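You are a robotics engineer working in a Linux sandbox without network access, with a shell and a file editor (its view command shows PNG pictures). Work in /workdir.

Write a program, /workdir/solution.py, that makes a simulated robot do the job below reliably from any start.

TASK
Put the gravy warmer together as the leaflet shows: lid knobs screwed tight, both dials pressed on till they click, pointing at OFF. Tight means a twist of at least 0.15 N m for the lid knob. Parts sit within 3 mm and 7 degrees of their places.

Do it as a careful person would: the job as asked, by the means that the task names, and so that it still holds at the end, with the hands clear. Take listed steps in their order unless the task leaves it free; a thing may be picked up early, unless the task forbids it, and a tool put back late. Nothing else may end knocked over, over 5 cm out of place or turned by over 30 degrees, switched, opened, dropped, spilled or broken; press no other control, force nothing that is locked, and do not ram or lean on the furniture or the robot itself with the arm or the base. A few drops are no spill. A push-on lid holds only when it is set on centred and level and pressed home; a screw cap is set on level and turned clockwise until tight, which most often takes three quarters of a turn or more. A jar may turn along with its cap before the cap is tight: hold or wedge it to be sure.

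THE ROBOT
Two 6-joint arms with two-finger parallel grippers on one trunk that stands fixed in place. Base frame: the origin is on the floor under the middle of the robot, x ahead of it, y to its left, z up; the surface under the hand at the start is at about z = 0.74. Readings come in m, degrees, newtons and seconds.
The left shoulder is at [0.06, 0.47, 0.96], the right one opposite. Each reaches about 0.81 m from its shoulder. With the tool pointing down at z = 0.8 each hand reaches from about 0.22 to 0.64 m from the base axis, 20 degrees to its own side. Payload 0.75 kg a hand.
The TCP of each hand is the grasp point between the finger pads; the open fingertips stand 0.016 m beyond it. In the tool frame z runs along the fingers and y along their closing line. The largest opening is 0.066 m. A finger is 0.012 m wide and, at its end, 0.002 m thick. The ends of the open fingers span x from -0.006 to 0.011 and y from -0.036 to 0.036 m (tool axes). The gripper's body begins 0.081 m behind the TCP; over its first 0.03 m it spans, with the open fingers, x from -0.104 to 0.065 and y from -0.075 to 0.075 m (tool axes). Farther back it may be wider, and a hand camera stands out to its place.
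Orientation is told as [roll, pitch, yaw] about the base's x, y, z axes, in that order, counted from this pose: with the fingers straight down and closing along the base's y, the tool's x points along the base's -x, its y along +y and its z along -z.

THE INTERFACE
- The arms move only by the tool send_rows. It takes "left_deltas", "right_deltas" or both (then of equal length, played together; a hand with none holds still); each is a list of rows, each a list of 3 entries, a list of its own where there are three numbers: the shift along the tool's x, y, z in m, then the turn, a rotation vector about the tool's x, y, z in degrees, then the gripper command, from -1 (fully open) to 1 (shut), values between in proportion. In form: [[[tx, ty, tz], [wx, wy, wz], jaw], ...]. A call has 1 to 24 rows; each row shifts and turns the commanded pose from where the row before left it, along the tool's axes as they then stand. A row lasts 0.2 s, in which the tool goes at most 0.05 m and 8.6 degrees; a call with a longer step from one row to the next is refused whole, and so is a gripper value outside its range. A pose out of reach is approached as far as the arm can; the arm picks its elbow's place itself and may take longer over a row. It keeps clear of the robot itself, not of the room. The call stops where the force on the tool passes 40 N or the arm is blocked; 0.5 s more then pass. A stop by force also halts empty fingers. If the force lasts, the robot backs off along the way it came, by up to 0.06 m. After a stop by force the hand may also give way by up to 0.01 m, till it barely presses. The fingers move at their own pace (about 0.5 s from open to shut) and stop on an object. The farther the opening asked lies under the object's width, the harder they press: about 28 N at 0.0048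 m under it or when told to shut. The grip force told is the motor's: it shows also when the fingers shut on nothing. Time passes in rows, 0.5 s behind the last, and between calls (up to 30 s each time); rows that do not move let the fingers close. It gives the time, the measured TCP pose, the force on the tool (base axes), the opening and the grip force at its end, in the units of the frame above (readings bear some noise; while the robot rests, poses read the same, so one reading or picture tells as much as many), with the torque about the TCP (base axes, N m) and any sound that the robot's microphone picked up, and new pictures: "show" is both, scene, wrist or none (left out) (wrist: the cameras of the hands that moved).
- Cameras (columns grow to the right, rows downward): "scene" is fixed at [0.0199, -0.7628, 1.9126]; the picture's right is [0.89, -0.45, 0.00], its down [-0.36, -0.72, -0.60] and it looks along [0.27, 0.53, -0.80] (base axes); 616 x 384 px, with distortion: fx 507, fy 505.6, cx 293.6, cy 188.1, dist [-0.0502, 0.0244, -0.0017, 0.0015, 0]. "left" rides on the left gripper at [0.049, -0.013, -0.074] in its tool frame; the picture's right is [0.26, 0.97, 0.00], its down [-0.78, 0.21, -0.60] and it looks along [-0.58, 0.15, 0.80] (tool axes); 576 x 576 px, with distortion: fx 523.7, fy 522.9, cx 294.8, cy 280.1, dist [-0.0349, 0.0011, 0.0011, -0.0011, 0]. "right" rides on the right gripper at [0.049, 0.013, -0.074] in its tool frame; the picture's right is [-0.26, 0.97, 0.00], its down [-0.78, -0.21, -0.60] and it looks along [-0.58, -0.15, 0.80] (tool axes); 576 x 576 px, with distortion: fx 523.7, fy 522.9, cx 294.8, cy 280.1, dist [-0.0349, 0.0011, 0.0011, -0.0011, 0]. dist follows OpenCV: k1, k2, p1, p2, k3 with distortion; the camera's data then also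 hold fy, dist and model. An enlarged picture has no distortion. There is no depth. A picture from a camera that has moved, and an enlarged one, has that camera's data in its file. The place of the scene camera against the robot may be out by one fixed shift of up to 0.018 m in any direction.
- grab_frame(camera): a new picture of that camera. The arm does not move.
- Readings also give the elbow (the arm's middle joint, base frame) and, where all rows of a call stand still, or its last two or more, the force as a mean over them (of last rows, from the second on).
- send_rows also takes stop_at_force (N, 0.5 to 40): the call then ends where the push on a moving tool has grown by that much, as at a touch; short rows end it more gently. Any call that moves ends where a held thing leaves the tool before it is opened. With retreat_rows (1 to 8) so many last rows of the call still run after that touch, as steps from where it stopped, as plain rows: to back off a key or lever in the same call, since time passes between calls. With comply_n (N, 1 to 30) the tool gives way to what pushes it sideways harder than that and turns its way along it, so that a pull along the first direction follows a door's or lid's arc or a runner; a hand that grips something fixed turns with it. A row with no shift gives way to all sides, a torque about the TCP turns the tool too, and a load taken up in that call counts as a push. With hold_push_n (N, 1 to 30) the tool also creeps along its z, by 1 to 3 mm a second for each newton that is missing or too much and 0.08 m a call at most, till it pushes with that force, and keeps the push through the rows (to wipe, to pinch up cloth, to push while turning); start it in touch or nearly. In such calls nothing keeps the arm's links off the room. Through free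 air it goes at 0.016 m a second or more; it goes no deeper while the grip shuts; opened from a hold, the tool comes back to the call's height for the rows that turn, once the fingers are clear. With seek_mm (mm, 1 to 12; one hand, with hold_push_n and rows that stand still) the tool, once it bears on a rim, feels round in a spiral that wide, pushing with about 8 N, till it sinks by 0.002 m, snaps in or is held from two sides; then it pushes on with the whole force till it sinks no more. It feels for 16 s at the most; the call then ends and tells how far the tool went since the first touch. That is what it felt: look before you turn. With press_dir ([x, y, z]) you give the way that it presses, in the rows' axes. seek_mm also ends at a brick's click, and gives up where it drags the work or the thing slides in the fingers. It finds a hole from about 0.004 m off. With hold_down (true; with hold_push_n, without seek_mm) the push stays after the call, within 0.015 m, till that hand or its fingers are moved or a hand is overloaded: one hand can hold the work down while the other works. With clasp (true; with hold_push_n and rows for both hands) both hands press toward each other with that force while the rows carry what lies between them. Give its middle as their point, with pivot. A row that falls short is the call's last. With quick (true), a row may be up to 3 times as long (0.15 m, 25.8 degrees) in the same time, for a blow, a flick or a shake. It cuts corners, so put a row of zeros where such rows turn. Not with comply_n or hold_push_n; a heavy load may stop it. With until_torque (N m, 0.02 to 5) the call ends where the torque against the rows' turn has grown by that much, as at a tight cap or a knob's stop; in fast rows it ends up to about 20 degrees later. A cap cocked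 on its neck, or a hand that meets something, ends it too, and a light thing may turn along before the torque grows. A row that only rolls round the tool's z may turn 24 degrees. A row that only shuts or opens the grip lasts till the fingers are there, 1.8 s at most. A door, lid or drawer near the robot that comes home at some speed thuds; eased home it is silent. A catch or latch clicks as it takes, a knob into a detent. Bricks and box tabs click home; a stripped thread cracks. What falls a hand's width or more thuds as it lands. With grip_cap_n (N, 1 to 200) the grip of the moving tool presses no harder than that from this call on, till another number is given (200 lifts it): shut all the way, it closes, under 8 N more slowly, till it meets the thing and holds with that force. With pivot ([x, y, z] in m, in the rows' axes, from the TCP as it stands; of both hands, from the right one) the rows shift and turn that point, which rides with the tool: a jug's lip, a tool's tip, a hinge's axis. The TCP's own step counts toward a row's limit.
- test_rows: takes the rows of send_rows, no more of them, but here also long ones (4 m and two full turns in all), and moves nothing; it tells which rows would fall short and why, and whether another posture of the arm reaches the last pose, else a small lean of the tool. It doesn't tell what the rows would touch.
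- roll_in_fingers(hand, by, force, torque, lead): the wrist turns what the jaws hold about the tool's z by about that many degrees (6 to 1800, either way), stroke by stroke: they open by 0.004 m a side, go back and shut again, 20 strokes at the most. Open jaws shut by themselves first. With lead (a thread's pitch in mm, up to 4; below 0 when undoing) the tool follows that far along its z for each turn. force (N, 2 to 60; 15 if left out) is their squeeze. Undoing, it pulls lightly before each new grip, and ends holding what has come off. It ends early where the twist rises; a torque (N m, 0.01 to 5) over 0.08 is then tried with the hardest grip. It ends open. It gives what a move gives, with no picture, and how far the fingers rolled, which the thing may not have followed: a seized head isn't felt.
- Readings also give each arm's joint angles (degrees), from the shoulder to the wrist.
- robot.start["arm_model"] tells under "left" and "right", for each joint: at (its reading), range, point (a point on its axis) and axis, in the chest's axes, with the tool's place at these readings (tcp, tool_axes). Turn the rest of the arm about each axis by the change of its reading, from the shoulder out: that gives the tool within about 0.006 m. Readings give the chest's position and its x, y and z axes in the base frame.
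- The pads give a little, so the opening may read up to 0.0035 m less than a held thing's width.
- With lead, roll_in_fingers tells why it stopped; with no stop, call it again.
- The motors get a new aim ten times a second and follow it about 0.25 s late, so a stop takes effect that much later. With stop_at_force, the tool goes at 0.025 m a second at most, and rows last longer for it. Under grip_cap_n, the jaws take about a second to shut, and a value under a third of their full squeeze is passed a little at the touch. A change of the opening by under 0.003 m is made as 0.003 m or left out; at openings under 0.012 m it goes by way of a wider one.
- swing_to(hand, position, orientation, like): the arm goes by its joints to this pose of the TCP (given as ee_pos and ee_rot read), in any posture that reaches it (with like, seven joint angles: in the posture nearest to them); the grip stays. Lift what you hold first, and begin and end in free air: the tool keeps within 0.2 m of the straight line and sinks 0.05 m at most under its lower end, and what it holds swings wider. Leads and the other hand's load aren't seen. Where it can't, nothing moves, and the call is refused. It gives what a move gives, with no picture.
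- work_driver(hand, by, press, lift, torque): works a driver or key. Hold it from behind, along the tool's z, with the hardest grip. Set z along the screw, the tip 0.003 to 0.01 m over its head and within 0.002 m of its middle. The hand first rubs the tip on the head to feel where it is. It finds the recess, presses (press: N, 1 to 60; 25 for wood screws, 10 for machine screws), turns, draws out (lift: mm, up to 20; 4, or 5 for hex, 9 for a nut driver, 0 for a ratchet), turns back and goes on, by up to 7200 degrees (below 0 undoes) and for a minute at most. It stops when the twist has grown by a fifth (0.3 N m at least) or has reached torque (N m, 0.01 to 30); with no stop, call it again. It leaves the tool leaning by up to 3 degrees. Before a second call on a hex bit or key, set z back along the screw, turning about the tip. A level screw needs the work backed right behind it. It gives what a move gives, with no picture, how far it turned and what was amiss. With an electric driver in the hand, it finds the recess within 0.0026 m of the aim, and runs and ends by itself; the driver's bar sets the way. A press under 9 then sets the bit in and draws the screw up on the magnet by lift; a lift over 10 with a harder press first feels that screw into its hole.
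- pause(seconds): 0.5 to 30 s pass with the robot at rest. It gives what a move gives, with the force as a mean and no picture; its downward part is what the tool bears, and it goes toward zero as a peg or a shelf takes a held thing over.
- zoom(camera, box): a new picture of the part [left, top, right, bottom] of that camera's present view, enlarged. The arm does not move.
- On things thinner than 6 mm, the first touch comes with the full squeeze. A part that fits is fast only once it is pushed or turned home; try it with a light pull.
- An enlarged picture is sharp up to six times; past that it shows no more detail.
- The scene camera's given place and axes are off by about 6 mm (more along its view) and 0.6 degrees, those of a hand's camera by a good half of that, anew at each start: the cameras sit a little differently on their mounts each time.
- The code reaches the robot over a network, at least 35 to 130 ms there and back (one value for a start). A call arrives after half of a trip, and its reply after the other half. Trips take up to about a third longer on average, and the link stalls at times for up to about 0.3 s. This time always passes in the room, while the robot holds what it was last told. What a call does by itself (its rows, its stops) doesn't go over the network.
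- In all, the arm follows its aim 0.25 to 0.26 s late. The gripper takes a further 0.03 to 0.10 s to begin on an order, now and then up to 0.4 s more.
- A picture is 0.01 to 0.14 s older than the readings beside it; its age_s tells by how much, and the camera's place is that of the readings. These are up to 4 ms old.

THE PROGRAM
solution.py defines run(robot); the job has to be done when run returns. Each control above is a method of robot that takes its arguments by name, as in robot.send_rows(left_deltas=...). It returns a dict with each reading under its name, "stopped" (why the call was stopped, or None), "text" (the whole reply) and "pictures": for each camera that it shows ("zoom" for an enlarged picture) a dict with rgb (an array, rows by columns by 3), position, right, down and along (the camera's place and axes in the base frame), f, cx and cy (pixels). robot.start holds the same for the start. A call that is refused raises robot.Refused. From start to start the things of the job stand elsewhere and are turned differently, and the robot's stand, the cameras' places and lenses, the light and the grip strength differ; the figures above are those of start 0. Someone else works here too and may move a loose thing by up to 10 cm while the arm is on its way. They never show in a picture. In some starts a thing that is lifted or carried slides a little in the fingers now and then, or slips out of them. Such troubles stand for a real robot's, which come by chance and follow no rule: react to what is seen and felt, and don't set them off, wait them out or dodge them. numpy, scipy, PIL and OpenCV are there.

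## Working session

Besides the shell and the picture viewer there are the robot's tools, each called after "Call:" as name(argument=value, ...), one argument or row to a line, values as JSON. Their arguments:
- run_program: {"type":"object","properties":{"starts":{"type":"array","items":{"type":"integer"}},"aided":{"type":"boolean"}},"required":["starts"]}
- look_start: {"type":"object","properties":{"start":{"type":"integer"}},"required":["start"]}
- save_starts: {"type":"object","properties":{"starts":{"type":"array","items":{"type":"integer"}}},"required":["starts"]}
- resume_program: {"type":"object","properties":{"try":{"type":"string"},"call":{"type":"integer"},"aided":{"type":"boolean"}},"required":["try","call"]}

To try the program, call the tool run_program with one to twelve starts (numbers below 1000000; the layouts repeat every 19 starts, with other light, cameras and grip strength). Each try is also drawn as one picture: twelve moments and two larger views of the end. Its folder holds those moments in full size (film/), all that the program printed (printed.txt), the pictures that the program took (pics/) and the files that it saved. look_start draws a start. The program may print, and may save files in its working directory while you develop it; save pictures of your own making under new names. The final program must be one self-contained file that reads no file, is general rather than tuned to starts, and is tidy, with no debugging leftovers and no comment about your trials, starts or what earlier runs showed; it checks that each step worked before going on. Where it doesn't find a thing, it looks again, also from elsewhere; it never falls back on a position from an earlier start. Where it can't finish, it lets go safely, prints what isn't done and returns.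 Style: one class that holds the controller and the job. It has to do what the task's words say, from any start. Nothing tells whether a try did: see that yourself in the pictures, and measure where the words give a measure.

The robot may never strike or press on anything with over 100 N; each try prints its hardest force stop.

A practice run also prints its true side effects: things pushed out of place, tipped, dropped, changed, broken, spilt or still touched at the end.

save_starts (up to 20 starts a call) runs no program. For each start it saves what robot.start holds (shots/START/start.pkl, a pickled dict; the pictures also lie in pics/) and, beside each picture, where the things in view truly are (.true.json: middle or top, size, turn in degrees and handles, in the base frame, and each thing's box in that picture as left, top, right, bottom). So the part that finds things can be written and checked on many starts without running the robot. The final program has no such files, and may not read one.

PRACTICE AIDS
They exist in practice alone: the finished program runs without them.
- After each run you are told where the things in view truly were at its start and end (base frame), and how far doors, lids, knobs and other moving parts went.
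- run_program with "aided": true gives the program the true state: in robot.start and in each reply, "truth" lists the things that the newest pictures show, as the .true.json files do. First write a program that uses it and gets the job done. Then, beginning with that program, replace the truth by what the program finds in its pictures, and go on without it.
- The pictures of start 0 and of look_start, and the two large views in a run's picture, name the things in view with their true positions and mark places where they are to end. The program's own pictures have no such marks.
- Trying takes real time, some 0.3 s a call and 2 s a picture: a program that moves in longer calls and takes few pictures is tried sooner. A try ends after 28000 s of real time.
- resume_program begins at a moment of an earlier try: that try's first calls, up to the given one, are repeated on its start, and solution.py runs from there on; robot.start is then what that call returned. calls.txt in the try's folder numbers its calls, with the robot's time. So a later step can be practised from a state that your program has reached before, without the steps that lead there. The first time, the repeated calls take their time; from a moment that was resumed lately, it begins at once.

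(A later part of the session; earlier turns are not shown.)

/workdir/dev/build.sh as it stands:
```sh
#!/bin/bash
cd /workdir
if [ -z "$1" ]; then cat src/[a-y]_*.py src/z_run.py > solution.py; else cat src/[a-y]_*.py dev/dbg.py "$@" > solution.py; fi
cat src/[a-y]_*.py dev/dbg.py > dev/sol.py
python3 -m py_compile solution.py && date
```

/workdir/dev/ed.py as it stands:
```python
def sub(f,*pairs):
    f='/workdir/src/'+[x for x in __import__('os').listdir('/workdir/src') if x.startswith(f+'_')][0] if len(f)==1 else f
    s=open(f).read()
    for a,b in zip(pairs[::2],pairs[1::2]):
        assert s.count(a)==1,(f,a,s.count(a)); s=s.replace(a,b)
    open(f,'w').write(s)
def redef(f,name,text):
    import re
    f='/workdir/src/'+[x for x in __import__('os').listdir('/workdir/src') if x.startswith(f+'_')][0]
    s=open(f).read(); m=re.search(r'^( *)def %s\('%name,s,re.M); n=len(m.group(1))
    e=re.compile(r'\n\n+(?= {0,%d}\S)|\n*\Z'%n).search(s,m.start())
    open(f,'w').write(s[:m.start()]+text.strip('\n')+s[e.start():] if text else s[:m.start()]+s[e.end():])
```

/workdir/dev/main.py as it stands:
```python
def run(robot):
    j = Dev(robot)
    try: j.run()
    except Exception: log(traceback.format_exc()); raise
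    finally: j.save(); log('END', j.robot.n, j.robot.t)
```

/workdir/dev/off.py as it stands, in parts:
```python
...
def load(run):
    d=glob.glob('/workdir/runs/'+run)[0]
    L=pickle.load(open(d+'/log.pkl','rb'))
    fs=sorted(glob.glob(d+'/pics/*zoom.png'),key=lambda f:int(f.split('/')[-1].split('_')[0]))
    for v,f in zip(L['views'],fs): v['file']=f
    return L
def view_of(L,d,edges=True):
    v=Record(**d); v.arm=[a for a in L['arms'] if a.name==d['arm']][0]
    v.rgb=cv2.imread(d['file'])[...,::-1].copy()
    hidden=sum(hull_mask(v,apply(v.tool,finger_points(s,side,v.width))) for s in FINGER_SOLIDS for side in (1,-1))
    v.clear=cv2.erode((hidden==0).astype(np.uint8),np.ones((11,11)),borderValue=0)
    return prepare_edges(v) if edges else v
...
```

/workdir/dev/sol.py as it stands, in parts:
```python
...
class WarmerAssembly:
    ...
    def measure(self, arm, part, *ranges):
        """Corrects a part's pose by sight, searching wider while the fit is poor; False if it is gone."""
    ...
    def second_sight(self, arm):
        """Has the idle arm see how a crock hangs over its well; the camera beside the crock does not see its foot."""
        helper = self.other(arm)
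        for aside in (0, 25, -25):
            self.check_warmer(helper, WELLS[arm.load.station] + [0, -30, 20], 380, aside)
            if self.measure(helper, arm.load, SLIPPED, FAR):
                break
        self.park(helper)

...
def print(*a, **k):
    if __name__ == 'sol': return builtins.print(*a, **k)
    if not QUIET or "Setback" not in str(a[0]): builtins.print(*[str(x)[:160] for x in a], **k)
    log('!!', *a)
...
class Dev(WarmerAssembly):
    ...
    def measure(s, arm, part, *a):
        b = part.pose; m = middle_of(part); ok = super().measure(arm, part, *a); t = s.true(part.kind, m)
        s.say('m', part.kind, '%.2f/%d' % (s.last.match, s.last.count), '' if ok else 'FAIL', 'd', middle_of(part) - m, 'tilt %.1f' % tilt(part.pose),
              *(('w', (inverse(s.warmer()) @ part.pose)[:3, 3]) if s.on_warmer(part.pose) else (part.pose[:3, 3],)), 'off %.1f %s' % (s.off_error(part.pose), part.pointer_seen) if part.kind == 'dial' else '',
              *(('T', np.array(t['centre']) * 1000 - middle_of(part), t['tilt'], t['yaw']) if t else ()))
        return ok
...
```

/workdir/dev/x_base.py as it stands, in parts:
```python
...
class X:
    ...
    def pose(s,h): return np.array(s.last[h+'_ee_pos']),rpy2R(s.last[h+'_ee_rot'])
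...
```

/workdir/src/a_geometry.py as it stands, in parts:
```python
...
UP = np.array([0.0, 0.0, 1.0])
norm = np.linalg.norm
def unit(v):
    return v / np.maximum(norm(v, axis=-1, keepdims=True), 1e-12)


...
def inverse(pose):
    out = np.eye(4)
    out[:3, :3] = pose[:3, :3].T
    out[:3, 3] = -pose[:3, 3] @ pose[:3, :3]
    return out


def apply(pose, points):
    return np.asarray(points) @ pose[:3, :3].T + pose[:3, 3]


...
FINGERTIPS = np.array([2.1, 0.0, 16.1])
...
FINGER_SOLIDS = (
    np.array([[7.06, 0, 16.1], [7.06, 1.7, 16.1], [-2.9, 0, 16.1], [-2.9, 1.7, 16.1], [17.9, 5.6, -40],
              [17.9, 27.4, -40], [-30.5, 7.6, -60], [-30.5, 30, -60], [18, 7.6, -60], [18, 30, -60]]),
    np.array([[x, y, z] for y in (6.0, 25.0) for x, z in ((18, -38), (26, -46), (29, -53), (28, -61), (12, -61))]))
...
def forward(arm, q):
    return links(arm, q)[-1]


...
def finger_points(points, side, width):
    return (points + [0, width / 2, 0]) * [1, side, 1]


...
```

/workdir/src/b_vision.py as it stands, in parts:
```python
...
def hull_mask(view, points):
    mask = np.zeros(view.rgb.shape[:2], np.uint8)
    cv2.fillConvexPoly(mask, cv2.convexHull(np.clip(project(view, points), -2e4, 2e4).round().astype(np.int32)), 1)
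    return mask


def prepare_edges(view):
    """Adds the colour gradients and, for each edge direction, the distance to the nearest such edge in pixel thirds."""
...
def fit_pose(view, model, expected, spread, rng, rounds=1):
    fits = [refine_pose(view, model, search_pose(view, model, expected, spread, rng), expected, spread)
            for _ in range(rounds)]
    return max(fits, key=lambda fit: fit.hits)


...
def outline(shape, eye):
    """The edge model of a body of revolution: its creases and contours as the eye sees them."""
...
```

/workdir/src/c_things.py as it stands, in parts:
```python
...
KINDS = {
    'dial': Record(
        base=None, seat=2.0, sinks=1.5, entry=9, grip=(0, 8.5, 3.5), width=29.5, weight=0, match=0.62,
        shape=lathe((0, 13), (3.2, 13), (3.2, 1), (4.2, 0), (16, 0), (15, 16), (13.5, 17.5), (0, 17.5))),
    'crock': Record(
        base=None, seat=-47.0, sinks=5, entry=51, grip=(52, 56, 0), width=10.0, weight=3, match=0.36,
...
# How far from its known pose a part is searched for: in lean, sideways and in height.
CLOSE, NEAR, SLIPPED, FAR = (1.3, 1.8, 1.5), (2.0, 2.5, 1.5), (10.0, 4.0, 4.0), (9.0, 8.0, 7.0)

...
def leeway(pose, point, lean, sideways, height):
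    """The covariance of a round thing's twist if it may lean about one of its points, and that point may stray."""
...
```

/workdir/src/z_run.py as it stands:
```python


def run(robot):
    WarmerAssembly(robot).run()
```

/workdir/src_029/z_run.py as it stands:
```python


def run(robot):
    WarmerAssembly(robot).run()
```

View /workdir/v/a.png

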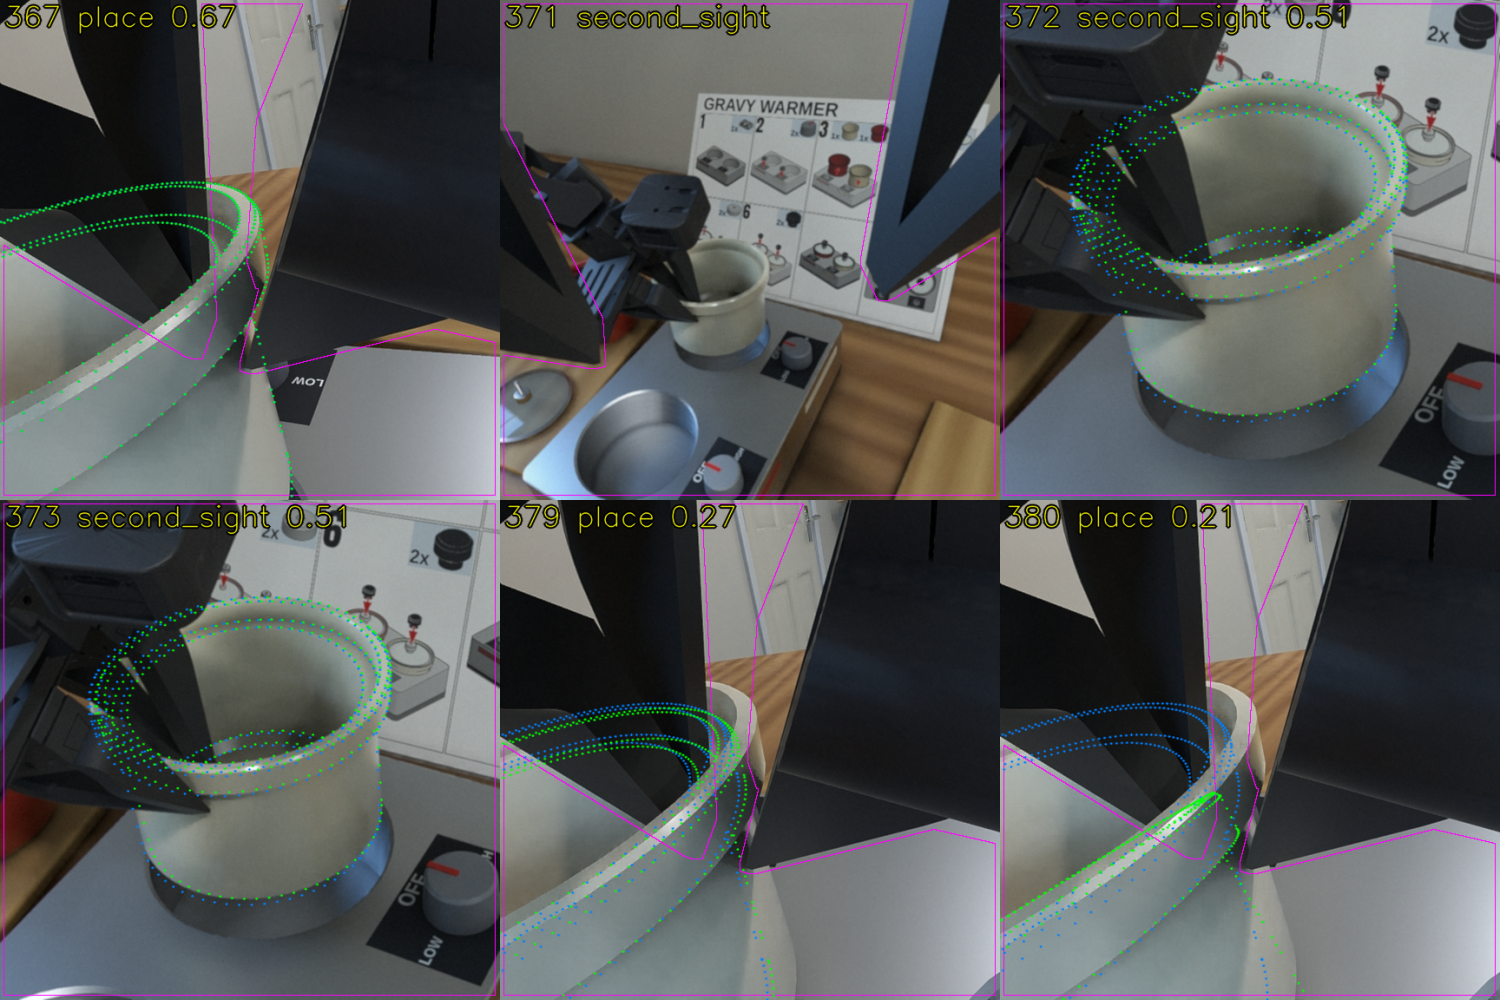

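```bash
cd /workdir && cat dev/off.py | head -50; for r in runs/02[3-9]_* runs/030_*; do [ -f $r/log.txt ] && awk -v r=${r##*start} '/> second_sight/{f=1;next} f&&/m crock/{print r,$0;f=0}' $r/log.txt; done | sed -E 's/ +/ /g; s/\[ /[/g' | awk '{split($0,a,"d \\["); split(a[2],b,/[] ]+/); d=sqrt(b[1]^2+b[2]^2+b[3]^2); printf "%.1f %s\n", d, $0}' | sort -rn | awk '{n++; if(n<=16) print; s[n]=$1} END{print n, s[int(n/2)]}' | cut -c1-150
```

```text
import sys,glob,json,pickle
sys.path.insert(0,'/workdir/dev')
from sol import *
class Fake:
    Refused=Exception
    def __init__(s,k=0): s.start=pickle.load(open('/workdir/shots/%d/start.pkl'%k,'rb'))
def job(k=0): return WarmerAssembly(Fake(k))
def load(run):
    d=glob.glob('/workdir/runs/'+run)[0]
    L=pickle.load(open(d+'/log.pkl','rb'))
    fs=sorted(glob.glob(d+'/pics/*zoom.png'),key=lambda f:int(f.split('/')[-1].split('_')[0]))
    for v,f in zip(L['views'],fs): v['file']=f
    return L
def view_of(L,d,edges=True):
    v=Record(**d); v.arm=[a for a in L['arms'] if a.name==d['arm']][0]
    v.rgb=cv2.imread(d['file'])[...,::-1].copy()
    hidden=sum(hull_mask(v,apply(v.tool,finger_points(s,side,v.width))) for s in FINGER_SOLIDS for side in (1,-1))
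    v.clear=cv2.erode((hidden==0).astype(np.uint8),np.ones((11,11)),borderValue=0)
    return prepare_edges(v) if edges else v
def draw(v,pose,model,im=None,col=(0,255,0)):
    im=v.rgb[...,::-1].copy() if im is None else im
    for p in project(v,apply(pose,model(apply(inverse(pose),v.pose[:3,3]))[:,:3])):
        if abs(p).max()<3000: cv2.circle(im,tuple(int(round(c*16)) for c in p),12,col,-1,cv2.LINE_AA,4)
    return im
def sheet(ims,cols,size=None,out='/workdir/v/a.png'):
    ims=[cv2.resize(i,(size,size),interpolation=cv2.INTER_AREA) if size else i for i in ims]
    while len(ims)%cols: ims.append(ims[0]*0)
    cv2.imwrite(out,np.vstack([np.hstack(ims[i:i+cols]) for i in range(0,len(ims),cols)]))
def label(im,s,y=22,sc=.7):
    cv2.putText(im,s,(4,y),0,sc,(0,0,0),4,cv2.LINE_AA); cv2.putText(im,s,(4,y),0,sc,(0,255,255),1,cv2.LINE_AA); return im
11.4 164 1477 m crock 0.55/216 d [-6.2 -9.6 0. ] tilt 1.1 w [82.9 16.1 21.6] T [-6.4 4.9 1.9] 1 -94.0
10.9 164 751 m crock 0.50/239 d [6.2 -7.7 -4.7] tilt 0.6 w [83.5 28.8 16. ] T [-10.6 5.5 4.7] 0 -48.0
10.5 164 764 m crock 0.51/237 d [5.9 -7.4 -4.6] tilt 0.4 w [83.6 28.2 15.4] T [-10.3 5.9 4.3] 0 -47.0
10.3 149 358 m crock 0.47/238 d [3.8 7.3 -6.2] tilt 1.1 w [75.2 31.3 9.4] T [-10.2 -8. 5.8] 2 -115.0
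9.9 187 373 m crock 0.51/240 d [7.5 3.7 -5.3] tilt 0.2 w [80.3 26.5 12.3] 
8.7 164 1394 m crock 0.51/240 d [0.1 -7.6 -4.2] tilt 0.7 w [83. 23.3 16.1] T [-6.4 7.2 3.4] 0 -89.0
8.6 164 1416 m crock 0.53/239 d [-2.5 -7.8 -2.6] tilt 0.5 w [83.5 20.1 17.4] T [-5.7 6.1 3.1] 1 -90.0
7.7 164 1459 m crock 0.56/212 d [-0.6 -6.9 -3.4] tilt 0.4 w [82.7 23.6 16.9] T [-6.9 6.1 3.5] 0 -92.0
7.6 167 340 m crock 0.64/308 d [0.6 7.4 1.4] tilt 0.9 w [-74.2 13.3 20.4] 
7.5 167 590 m crock 0.66/316 d [0.4 7.4 1.2] tilt 0.8 w [-72.2 15.2 20.7] T [-1.9 -2.9 0.2] 1 -89.0
6.3 164 811 m crock 0.60/255 d [-0.6 -6.3 -0.2] tilt 0.4 w [81. 21.1 19.7] T [-5.3 2.4 0.9] 1 -53.0
5.8 167 395 m crock 0.65/309 d [0.5 5.7 1.1] tilt 0.5 w [-74.9 16.5 19.6] T [-0.9 -2.4 0.4] 1 -87.0
5.7 164 797 m crock 0.53/238 d [2.4 -5. -1.5] tilt 0.2 w [81.1 26.5 18.1] T [-6.5 2.8 1.6] 0 -50.0
5.5 154 331 m crock 0.67/288 d [1.1 5.2 -1.5] tilt 0.4 w [-76.9 17.9 17.2] 
5.4 170 292 m crock 0.64/256 d [3.1 4.3 -1. ] tilt 0.6 w [-78.6 17.8 17.2] 
5.0 164 695 m crock 0.64/331 d [-4.7 0.1 1.6] tilt 1.0 w [72.2 16.8 19.8] T [-4.5 1.1 -0.1] 1 -88.0
130 2.1
```

```bash
cd /workdir && cat > dev/ss.py <<'E'
from off import *
import os
np.set_printoptions(precision=1,suppress=True)
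C='/tmp/ss.pkl'
if not os.path.exists(C):
    cases=[]
    for r in sorted(glob.glob('/workdir/runs/02[3-9]_*'))+sorted(glob.glob('/workdir/runs/030_*')):
        try: L=load(r.split('/')[-1])
        except Exception as e: continue
        last=-9
        for d in L['views']:
            if d['tag'].endswith('second_sight') and d['fits'] and 'file' in d:
                if d['n']-last<3: continue
                last=d['n']
                o=[a for a in L['arms'] if a.name!=d['arm']][0]; me=[a for a in L['arms'] if a.name==d['arm']][0]
                e=[e for e in L['log'] if e['n']<=d['n'] and o.name+'_joint angles' in e][-1]
                q=np.delete(e[o.name+'_joint angles'],2)*o.signs
                tool=forward(o,q+d['state'][o.offsets])
                T=[e for e in L['log'] if e['n']==d['n']][0].get('truth'); prior=d['fits'][0][4]; true=None
                if T:
                    c=[t for t in T if t['name'].endswith('crock')]; w=[t for t in T if t['name']=='gravy warmer']
                    if c and w:
                        c=min(c,key=lambda t:norm(np.array(t['centre'])*1000-prior[:3,3]-38*UP))
                        true=(np.array(c['centre'])-w[0]['centre'])*1000+d['state'][24:27]-UP*36
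                cases.append(dict(run=r.split('start')[1],d=d,L=dict(arms=L['arms']),tool=tool,w=e[o.name+'_width']*1000,prior=prior,true=true))
    pickle.dump(cases,open(C,'wb'))
cases=pickle.load(open(C,'rb'))
def view(c):
    v=view_of(c['L'],c['d'],False)
    hid=sum(hull_mask(v,apply(c['tool'],finger_points(s,side,c['w']))) for s in FINGER_SOLIDS for side in (1,-1))
    v.clear=v.clear*cv2.erode((hid==0).astype(np.uint8),np.ones((11,11)),borderValue=0)
    return prepare_edges(v)
if __name__=='__main__':
    sh=KINDS['crock'].shape; rng=np.random.default_rng(0); E=[]
    for c in cases:
        if c['true'] is None: continue
        v=view(c); pivot=apply(inverse(c['prior'])@c['tool'],FINGERTIPS); ray=unit(c['true']-v.pose[:3,3])
        row=[apply(c['prior'],sh.middle)-c['true']]; ms=[]
        for rg in ((10,4,4),(6,1.5,1.5),(6,.8,.8),(4,.5,.5)):
            f=fit_pose(v,lambda e:outline(sh,e),c['prior'],leeway(c['prior'],pivot,*rg),rng,2)
            row.append(apply(f.pose,sh.middle)-c['true']); ms.append(f.match)
        row=np.array(row); E.append(np.c_[norm(row[:,:2],axis=1),row@ray])
        if E[-1][:,0].max()>3.5: print(c['run'],c['d']['n'],E[-1][:,0],E[-1][:,1],np.round(ms,2).tolist())
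    E=np.array(E); print(len(E),'med',np.median(E[...,0],0),'90',np.percentile(E[...,0],90,0),'max',E[...,0].max(0),'depth',np.median(E[...,1],0))
E
time python3 dev/ss.py
```

```text
149 357 [4.7 4.7 0.7 1.8 3.1] [-2.1  6.7  1.9 -1.  -1. ] [0.46, 0.44, 0.41, 0.2]
164 695 [4.2 0.7 0.7 0.8 2.6] [3.8 0.1 0.2 0.6 3.2] [0.65, 0.65, 0.63, 0.46]
164 811 [5.  1.6 0.9 1.  5.2] [-2.3  2.   1.1 -0.5 -3.3] [0.61, 0.57, 0.55, 0.23]
164 1107 [3.7 1.8 1.4 1.4 2.3] [-2.1  1.6  0.9 -0.7 -2.1] [0.62, 0.63, 0.59, 0.57]
164 1124 [3.8 1.4 1.1 1.2 2.2] [-2.5  1.   0.5 -0.9 -2.4] [0.58, 0.58, 0.56, 0.52]
164 1139 [3.9 1.9 1.4 2.2 2.5] [-2.5  1.3 -0.2 -2.1 -2.5] [0.59, 0.56, 0.54, 0.54]
164 1154 [3.8 1.3 1.  1.9 2.3] [-2.7  1.1  0.7 -2.2 -2.8] [0.57, 0.58, 0.53, 0.51]
164 1173 [4.1 1.4 1.4 2.2 2.8] [-2.9  0.8 -0.4 -2.  -2.7] [0.6, 0.59, 0.54, 0.54]
164 1415 [4.8 5.5 2.8 3.6 5.4] [ 0.1  6.3  3.  -0.5 -0.3] [0.51, 0.52, 0.18, 0.27]
164 1436 [2.3 8.  2.3 2.  2.5] [-0.1  8.4  1.3  0.8 -0.6] [0.54, 0.51, 0.5, 0.22]
164 1459 [3.9 7.9 3.3 2.4 4.1] [1.1 9.3 3.8 2.7 1.1] [0.58, 0.53, 0.55, 0.16]
164 1477 [10.2  5.6 10.5 10.3 11.7] [1.3 6.  2.5 1.1 0.8] [0.54, 0.17, 0.17, 0.11]
167 395 [3.8 2.3 2.  1.9 4.3] [-0.7  2.   1.7  1.5 -1.2] [0.66, 0.64, 0.66, 0.27]
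152 435 [4.2 0.8 0.8 1.4 4.2] [-3.2 -0.2 -0.2 -1.1 -3.3] [0.61, 0.6, 0.56, 0.37]
167 590 [4.9 3.2 3.  3.6 5.8] [-0.9  2.5  2.3 -1.4 -2.2] [0.63, 0.67, 0.3, 0.25]
81 med [2.2 1.4 1.4 1.3 1.4] 90 [3.9 2.8 2.3 2.2 3.1] max [10.2  8.  10.5 10.3 11.7] depth [-0.2  0.9  0.7  0.3  0. ]
real	1m36.842s
user	1m35.617s
sys	0m0.717s
```

```bash
cd /workdir && python3 - <<'E'
import sys; sys.path.insert(0,'dev')
from ed import *
sub('c',"CLOSE, NEAR, SLIPPED, FAR = (1.3, 1.8, 1.5), (2.0, 2.5, 1.5), (10.0, 4.0, 4.0), (9.0, 8.0, 7.0)",
"CLOSE, NEAR, FAR = (1.3, 1.8, 1.5), (2.0, 2.5, 1.5), (9.0, 8.0, 7.0)\nHANGING, SLIPPED = (6.0, 1.5, 1.5), (10.0, 4.0, 4.0)")
sub('f',"if self.measure(helper, arm.load, SLIPPED, FAR):","if self.measure(helper, arm.load, HANGING) or self.measure(helper, arm.load, SLIPPED, FAR):")
E
grep -n -B10 -A16 "Setback" runs/030_start178/log.txt | cut -c1-140 | sed -E 's/ +/ /g'; grep -n "orbit" runs/030_start177/log.txt | tail -30 | cut -c1-130| sed -E 's/ +/ /g'
```

```text
180-301 route crock 1 cost 9.8 right lean 40 ('via', array([448.2, 133.8, 822.1]), 0) 5.0s
181-301 > search crock1 t=427
182-301 > install crock1 t=427
183-301 route crock 1 cost 9.8 right lean 40 ('via', array([448.2, 133.8, 822.1]), 0) 3.8s
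184-301 > inspect right t=427
185-305 learn True 0.93/295 [-1.4 0.5 -0. -1.1]
186-305 > examine right crock1 t=447
187-308 m crock 0.68/407 d [-1.3 -1. 1.1] tilt 9.9 [ 612.7 -207.9 749. ] 
188-308 > pick right crock1 t=452
189-314 m crock 0.01/254 FAIL d [0. 0. 0.] tilt 9.9 [ 612.7 -207.9 749. ] 
190:!! Setback: the crock is not at the fingers.
191-314 > recover t=458
192-319 > search crock1 t=464
193-319 > install crock1 t=464
194-319 route crock 1 cost 9.9 right lean 40 ('via', array([447.4, 134.6, 822.1]), 0) 2.5s
195-319 > inspect right t=464
196-322 learn True 0.93/292 [ 0. -0. -0. -0.1]
197-322 > examine right crock1 t=473
198-326 m crock 0.02/285 FAIL d [0. 0. 0.] tilt 9.9 [ 612.7 -207.9 749. ] 
199-326 > notice right t=478
200-331 m crock 0.01/301 FAIL d [0. 0. 0.] tilt 9.9 [ 612.7 -207.9 749. ] 
201-331 > notice right t=482
202-336 m crock 0.11/272 FAIL d [0. 0. 0.] tilt 9.9 [ 612.7 -207.9 749. ] 
203-336 > notice right t=488
204:!! Setback: the crock is not where it was.
205-337 > recover t=488
206-342 > search crock1 t=495
207-344 > notice right t=500
208-346 identify [ 645.6 -247.6 780. ] ('crock', '0.73', array([ 672.3, -261.3, 739.9]), 0)
209-346 > install crock1 t=500
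210-346 route crock 1 cost 10.2 right lean 40 ('via', array([447.4, 134.6, 822.1]), 0) 2.1s
211-346 > inspect right t=500
212-349 learn True 0.92/292 [-0.2 -0.1 -0. -0. ]
213-349 > examine right crock1 t=507
214-352 m crock 0.68/433 d [-0.6 -0.5 0.6] tilt 0.3 [ 671.7 -261.9 740.5] 
215-352 > pick right crock1 t=512
216-358 m crock 0.63/270 d [-1.1 -1.8 -0.1] tilt 0.0 [ 670.4 -263.6 740.4] 
217-359 settle 0 [ 0.2 -0.3 0.7] [ 0.2 -0.3 0.7]
218-361 closed 10.9
219-364 m crock 0.53/182 d [-5.8 -0.3 -4.1] tilt 6.8 [ 661.5 -268.3 756.1] 
220-364 > put_down right t=530
466:739 orbit 70..10 push 10 twist 0.35 [-0.1 -0.4 0.4] dr [-0.5 -2.4] F [-10. -13. 11.] e50
470:746 orbit 70..10 push 10 twist 0.33 [-0. -1.7 1.1] dr [-1.7 -2.9] F [ -9. -11. 11.] e51
474:754 orbit 70..10 push 10 twist 0.33 [ 0. -0.2 1.4] dr [-2.1 0.2] F [ -9. -13. 12.] e51
478:762 orbit 70..10 push 10 twist 0.36 [0.9 0.4 0.8] dr [-2.1 1.8] F [-10. -15. 11.] e50
482:769 orbit 70..10 push 10 twist 0.34 [ 0.2 0.5 -0. ] dr [-3. 1.9] F [ -8. -13. 11.] e51
486:777 orbit 70..10 push 10 twist 0.40 [-0.6 -0.6 0.2] dr [-3.4 1. ] F [ -8. -12. 12.] e51
490:785 orbit 70..10 push 10 twist 0.36 [ 0.3 0.7 -0.7] dr [-3. 3.4] F [ -8. -13. 10.] e50
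494:795 orbit 70..10 push 10 twist 0.38 [-0.8 1.6 -3.3] dr [-2.8 3.3] F [-11. -15. 12.] e50
510:821 orbit 70..10 push 10 twist 0.37 [-0.2 -0. -0.4] dr [-2.2 0.7] F [-10. -13. 12.] e50
514:829 orbit 70..10 push 10 twist 0.36 [0.2 1. 0.6] dr [-2.3 1.2] F [ -7. -11. 11.] e50
518:837 orbit 70..10 push 10 twist 0.37 [0.8 0. 0.9] dr [-1.6 0.9] F [-12. -15. 12.] e50
522:844 orbit 70..10 push 10 twist 0.30 [0.9 0.7 0.6] dr [-3. 2.8] F [ -7. -12. 12.] e50
526:851 orbit 70..10 push 10 twist 0.37 [ 0.5 0.7 -1.4] dr [-3.4 2.1] F [ -7. -12. 12.] e50
530:858 orbit 70..10 push 10 twist 0.56 [-2.4 3.4 0. ] dr [-3.5 2.1] F [-5. -8. 12.] e50
534:867 orbit 70..10 push 14 twist 0.55 [-1.1 0.1 -1.1] dr [-1.8 -1.3] F [ -5. -10. 15.] e51
538:876 orbit 70..10 push 14 twist 0.65 [ 0.6 0.5 -0.7] dr [ 1.1 -2. ] F [ -8. -10. 13.] e51
575:925 orbit 0..-40 push 5 twist 0.24 [ 0.1 -0.9 -0. ] dr [0 0] F [-14. 14. 4.] e44
592:953 orbit 470..340 push 10 twist 0.22 [ 3.5 -0.2 -2. ] dr [2.8 1. ] F [ -8. -15. 10.] e63
596:962 orbit 470..340 push 10 twist 0.31 [ 1.9 -0.4 1. ] dr [ 2.3 -0.7] F [ -7. -13. 10.] e63
600:971 orbit 470..340 push 10 twist 0.32 [ 0.8 -1.6 1.3] dr [ 0.8 -2. ] F [ -6. -11. 9.] e63
604:981 orbit 470..340 push 10 twist 0.25 [ 1.5 -2. 0. ] dr [ 2. -1.8] F [ -8. -13. 10.] e63
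608:990 orbit 470..340 push 10 twist 0.29 [ 1.5 -1.8 1.7] dr [ 1.8 -1.2] F [ -7. -14. 9.] e64
612:999 orbit 470..340 push 10 twist 0.30 [ 2.6 -1.3 1.8] dr [ 1.5 -0. ] F [ -8. -15. 10.] e63
616:1008 orbit 470..340 push 10 twist 0.18 [ 1.8 -1.3 1. ] dr [ 0.1 -0.3] F [-0. -4. 11.] e64
620:1017 orbit 470..340 push 10 twist 0.34 [ 1.9 -1.4 0.8] dr [-0.3 -0.2] F [ -5. -14. 8.] e63
624:1027 orbit 470..340 push 10 twist 0.28 [ 1.5 -2.9 0.6] dr [-2.1 -0. ] F [ -6. -14. 11.] e63
639:1054 orbit 470..340 push 10 twist 0.31 [ 1.9 -0.7 -0.3] dr [-0.5 2.8] F [ -8. -16. 10.] e63
643:1064 orbit 470..340 push 10 twist 0.59 [-1.3 2.9 0.3] dr [-1.1 2.4] F [ -6. -13. 8.] e63
647:1074 orbit 410..340 push 14 twist 0.69 [-0.8 -0.5 -2.9] dr [ 0.2 -1.3] F [ -5. -12. 14.] e63
651:1082 orbit 410..340 push 14 twist 0.59 [-0.1 -0.8 -4.1] dr [ 1.9 -1.5] F [ -7. -13. 14.] e63
```

```bash
cd /workdir && dev/build.sh dev/main.py && python3 -c "
import random; random.seed(5)
print([19*random.randrange(100,50000)+l for l in (1,2,5,10,11,13,15,16,16,12,3,7)])"
```

```text
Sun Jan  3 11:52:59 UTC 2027
[777519, 319962, 925552, 448334, 861642, 923204, 813804, 661900, 38016, 581697, 312002, 809996]
```

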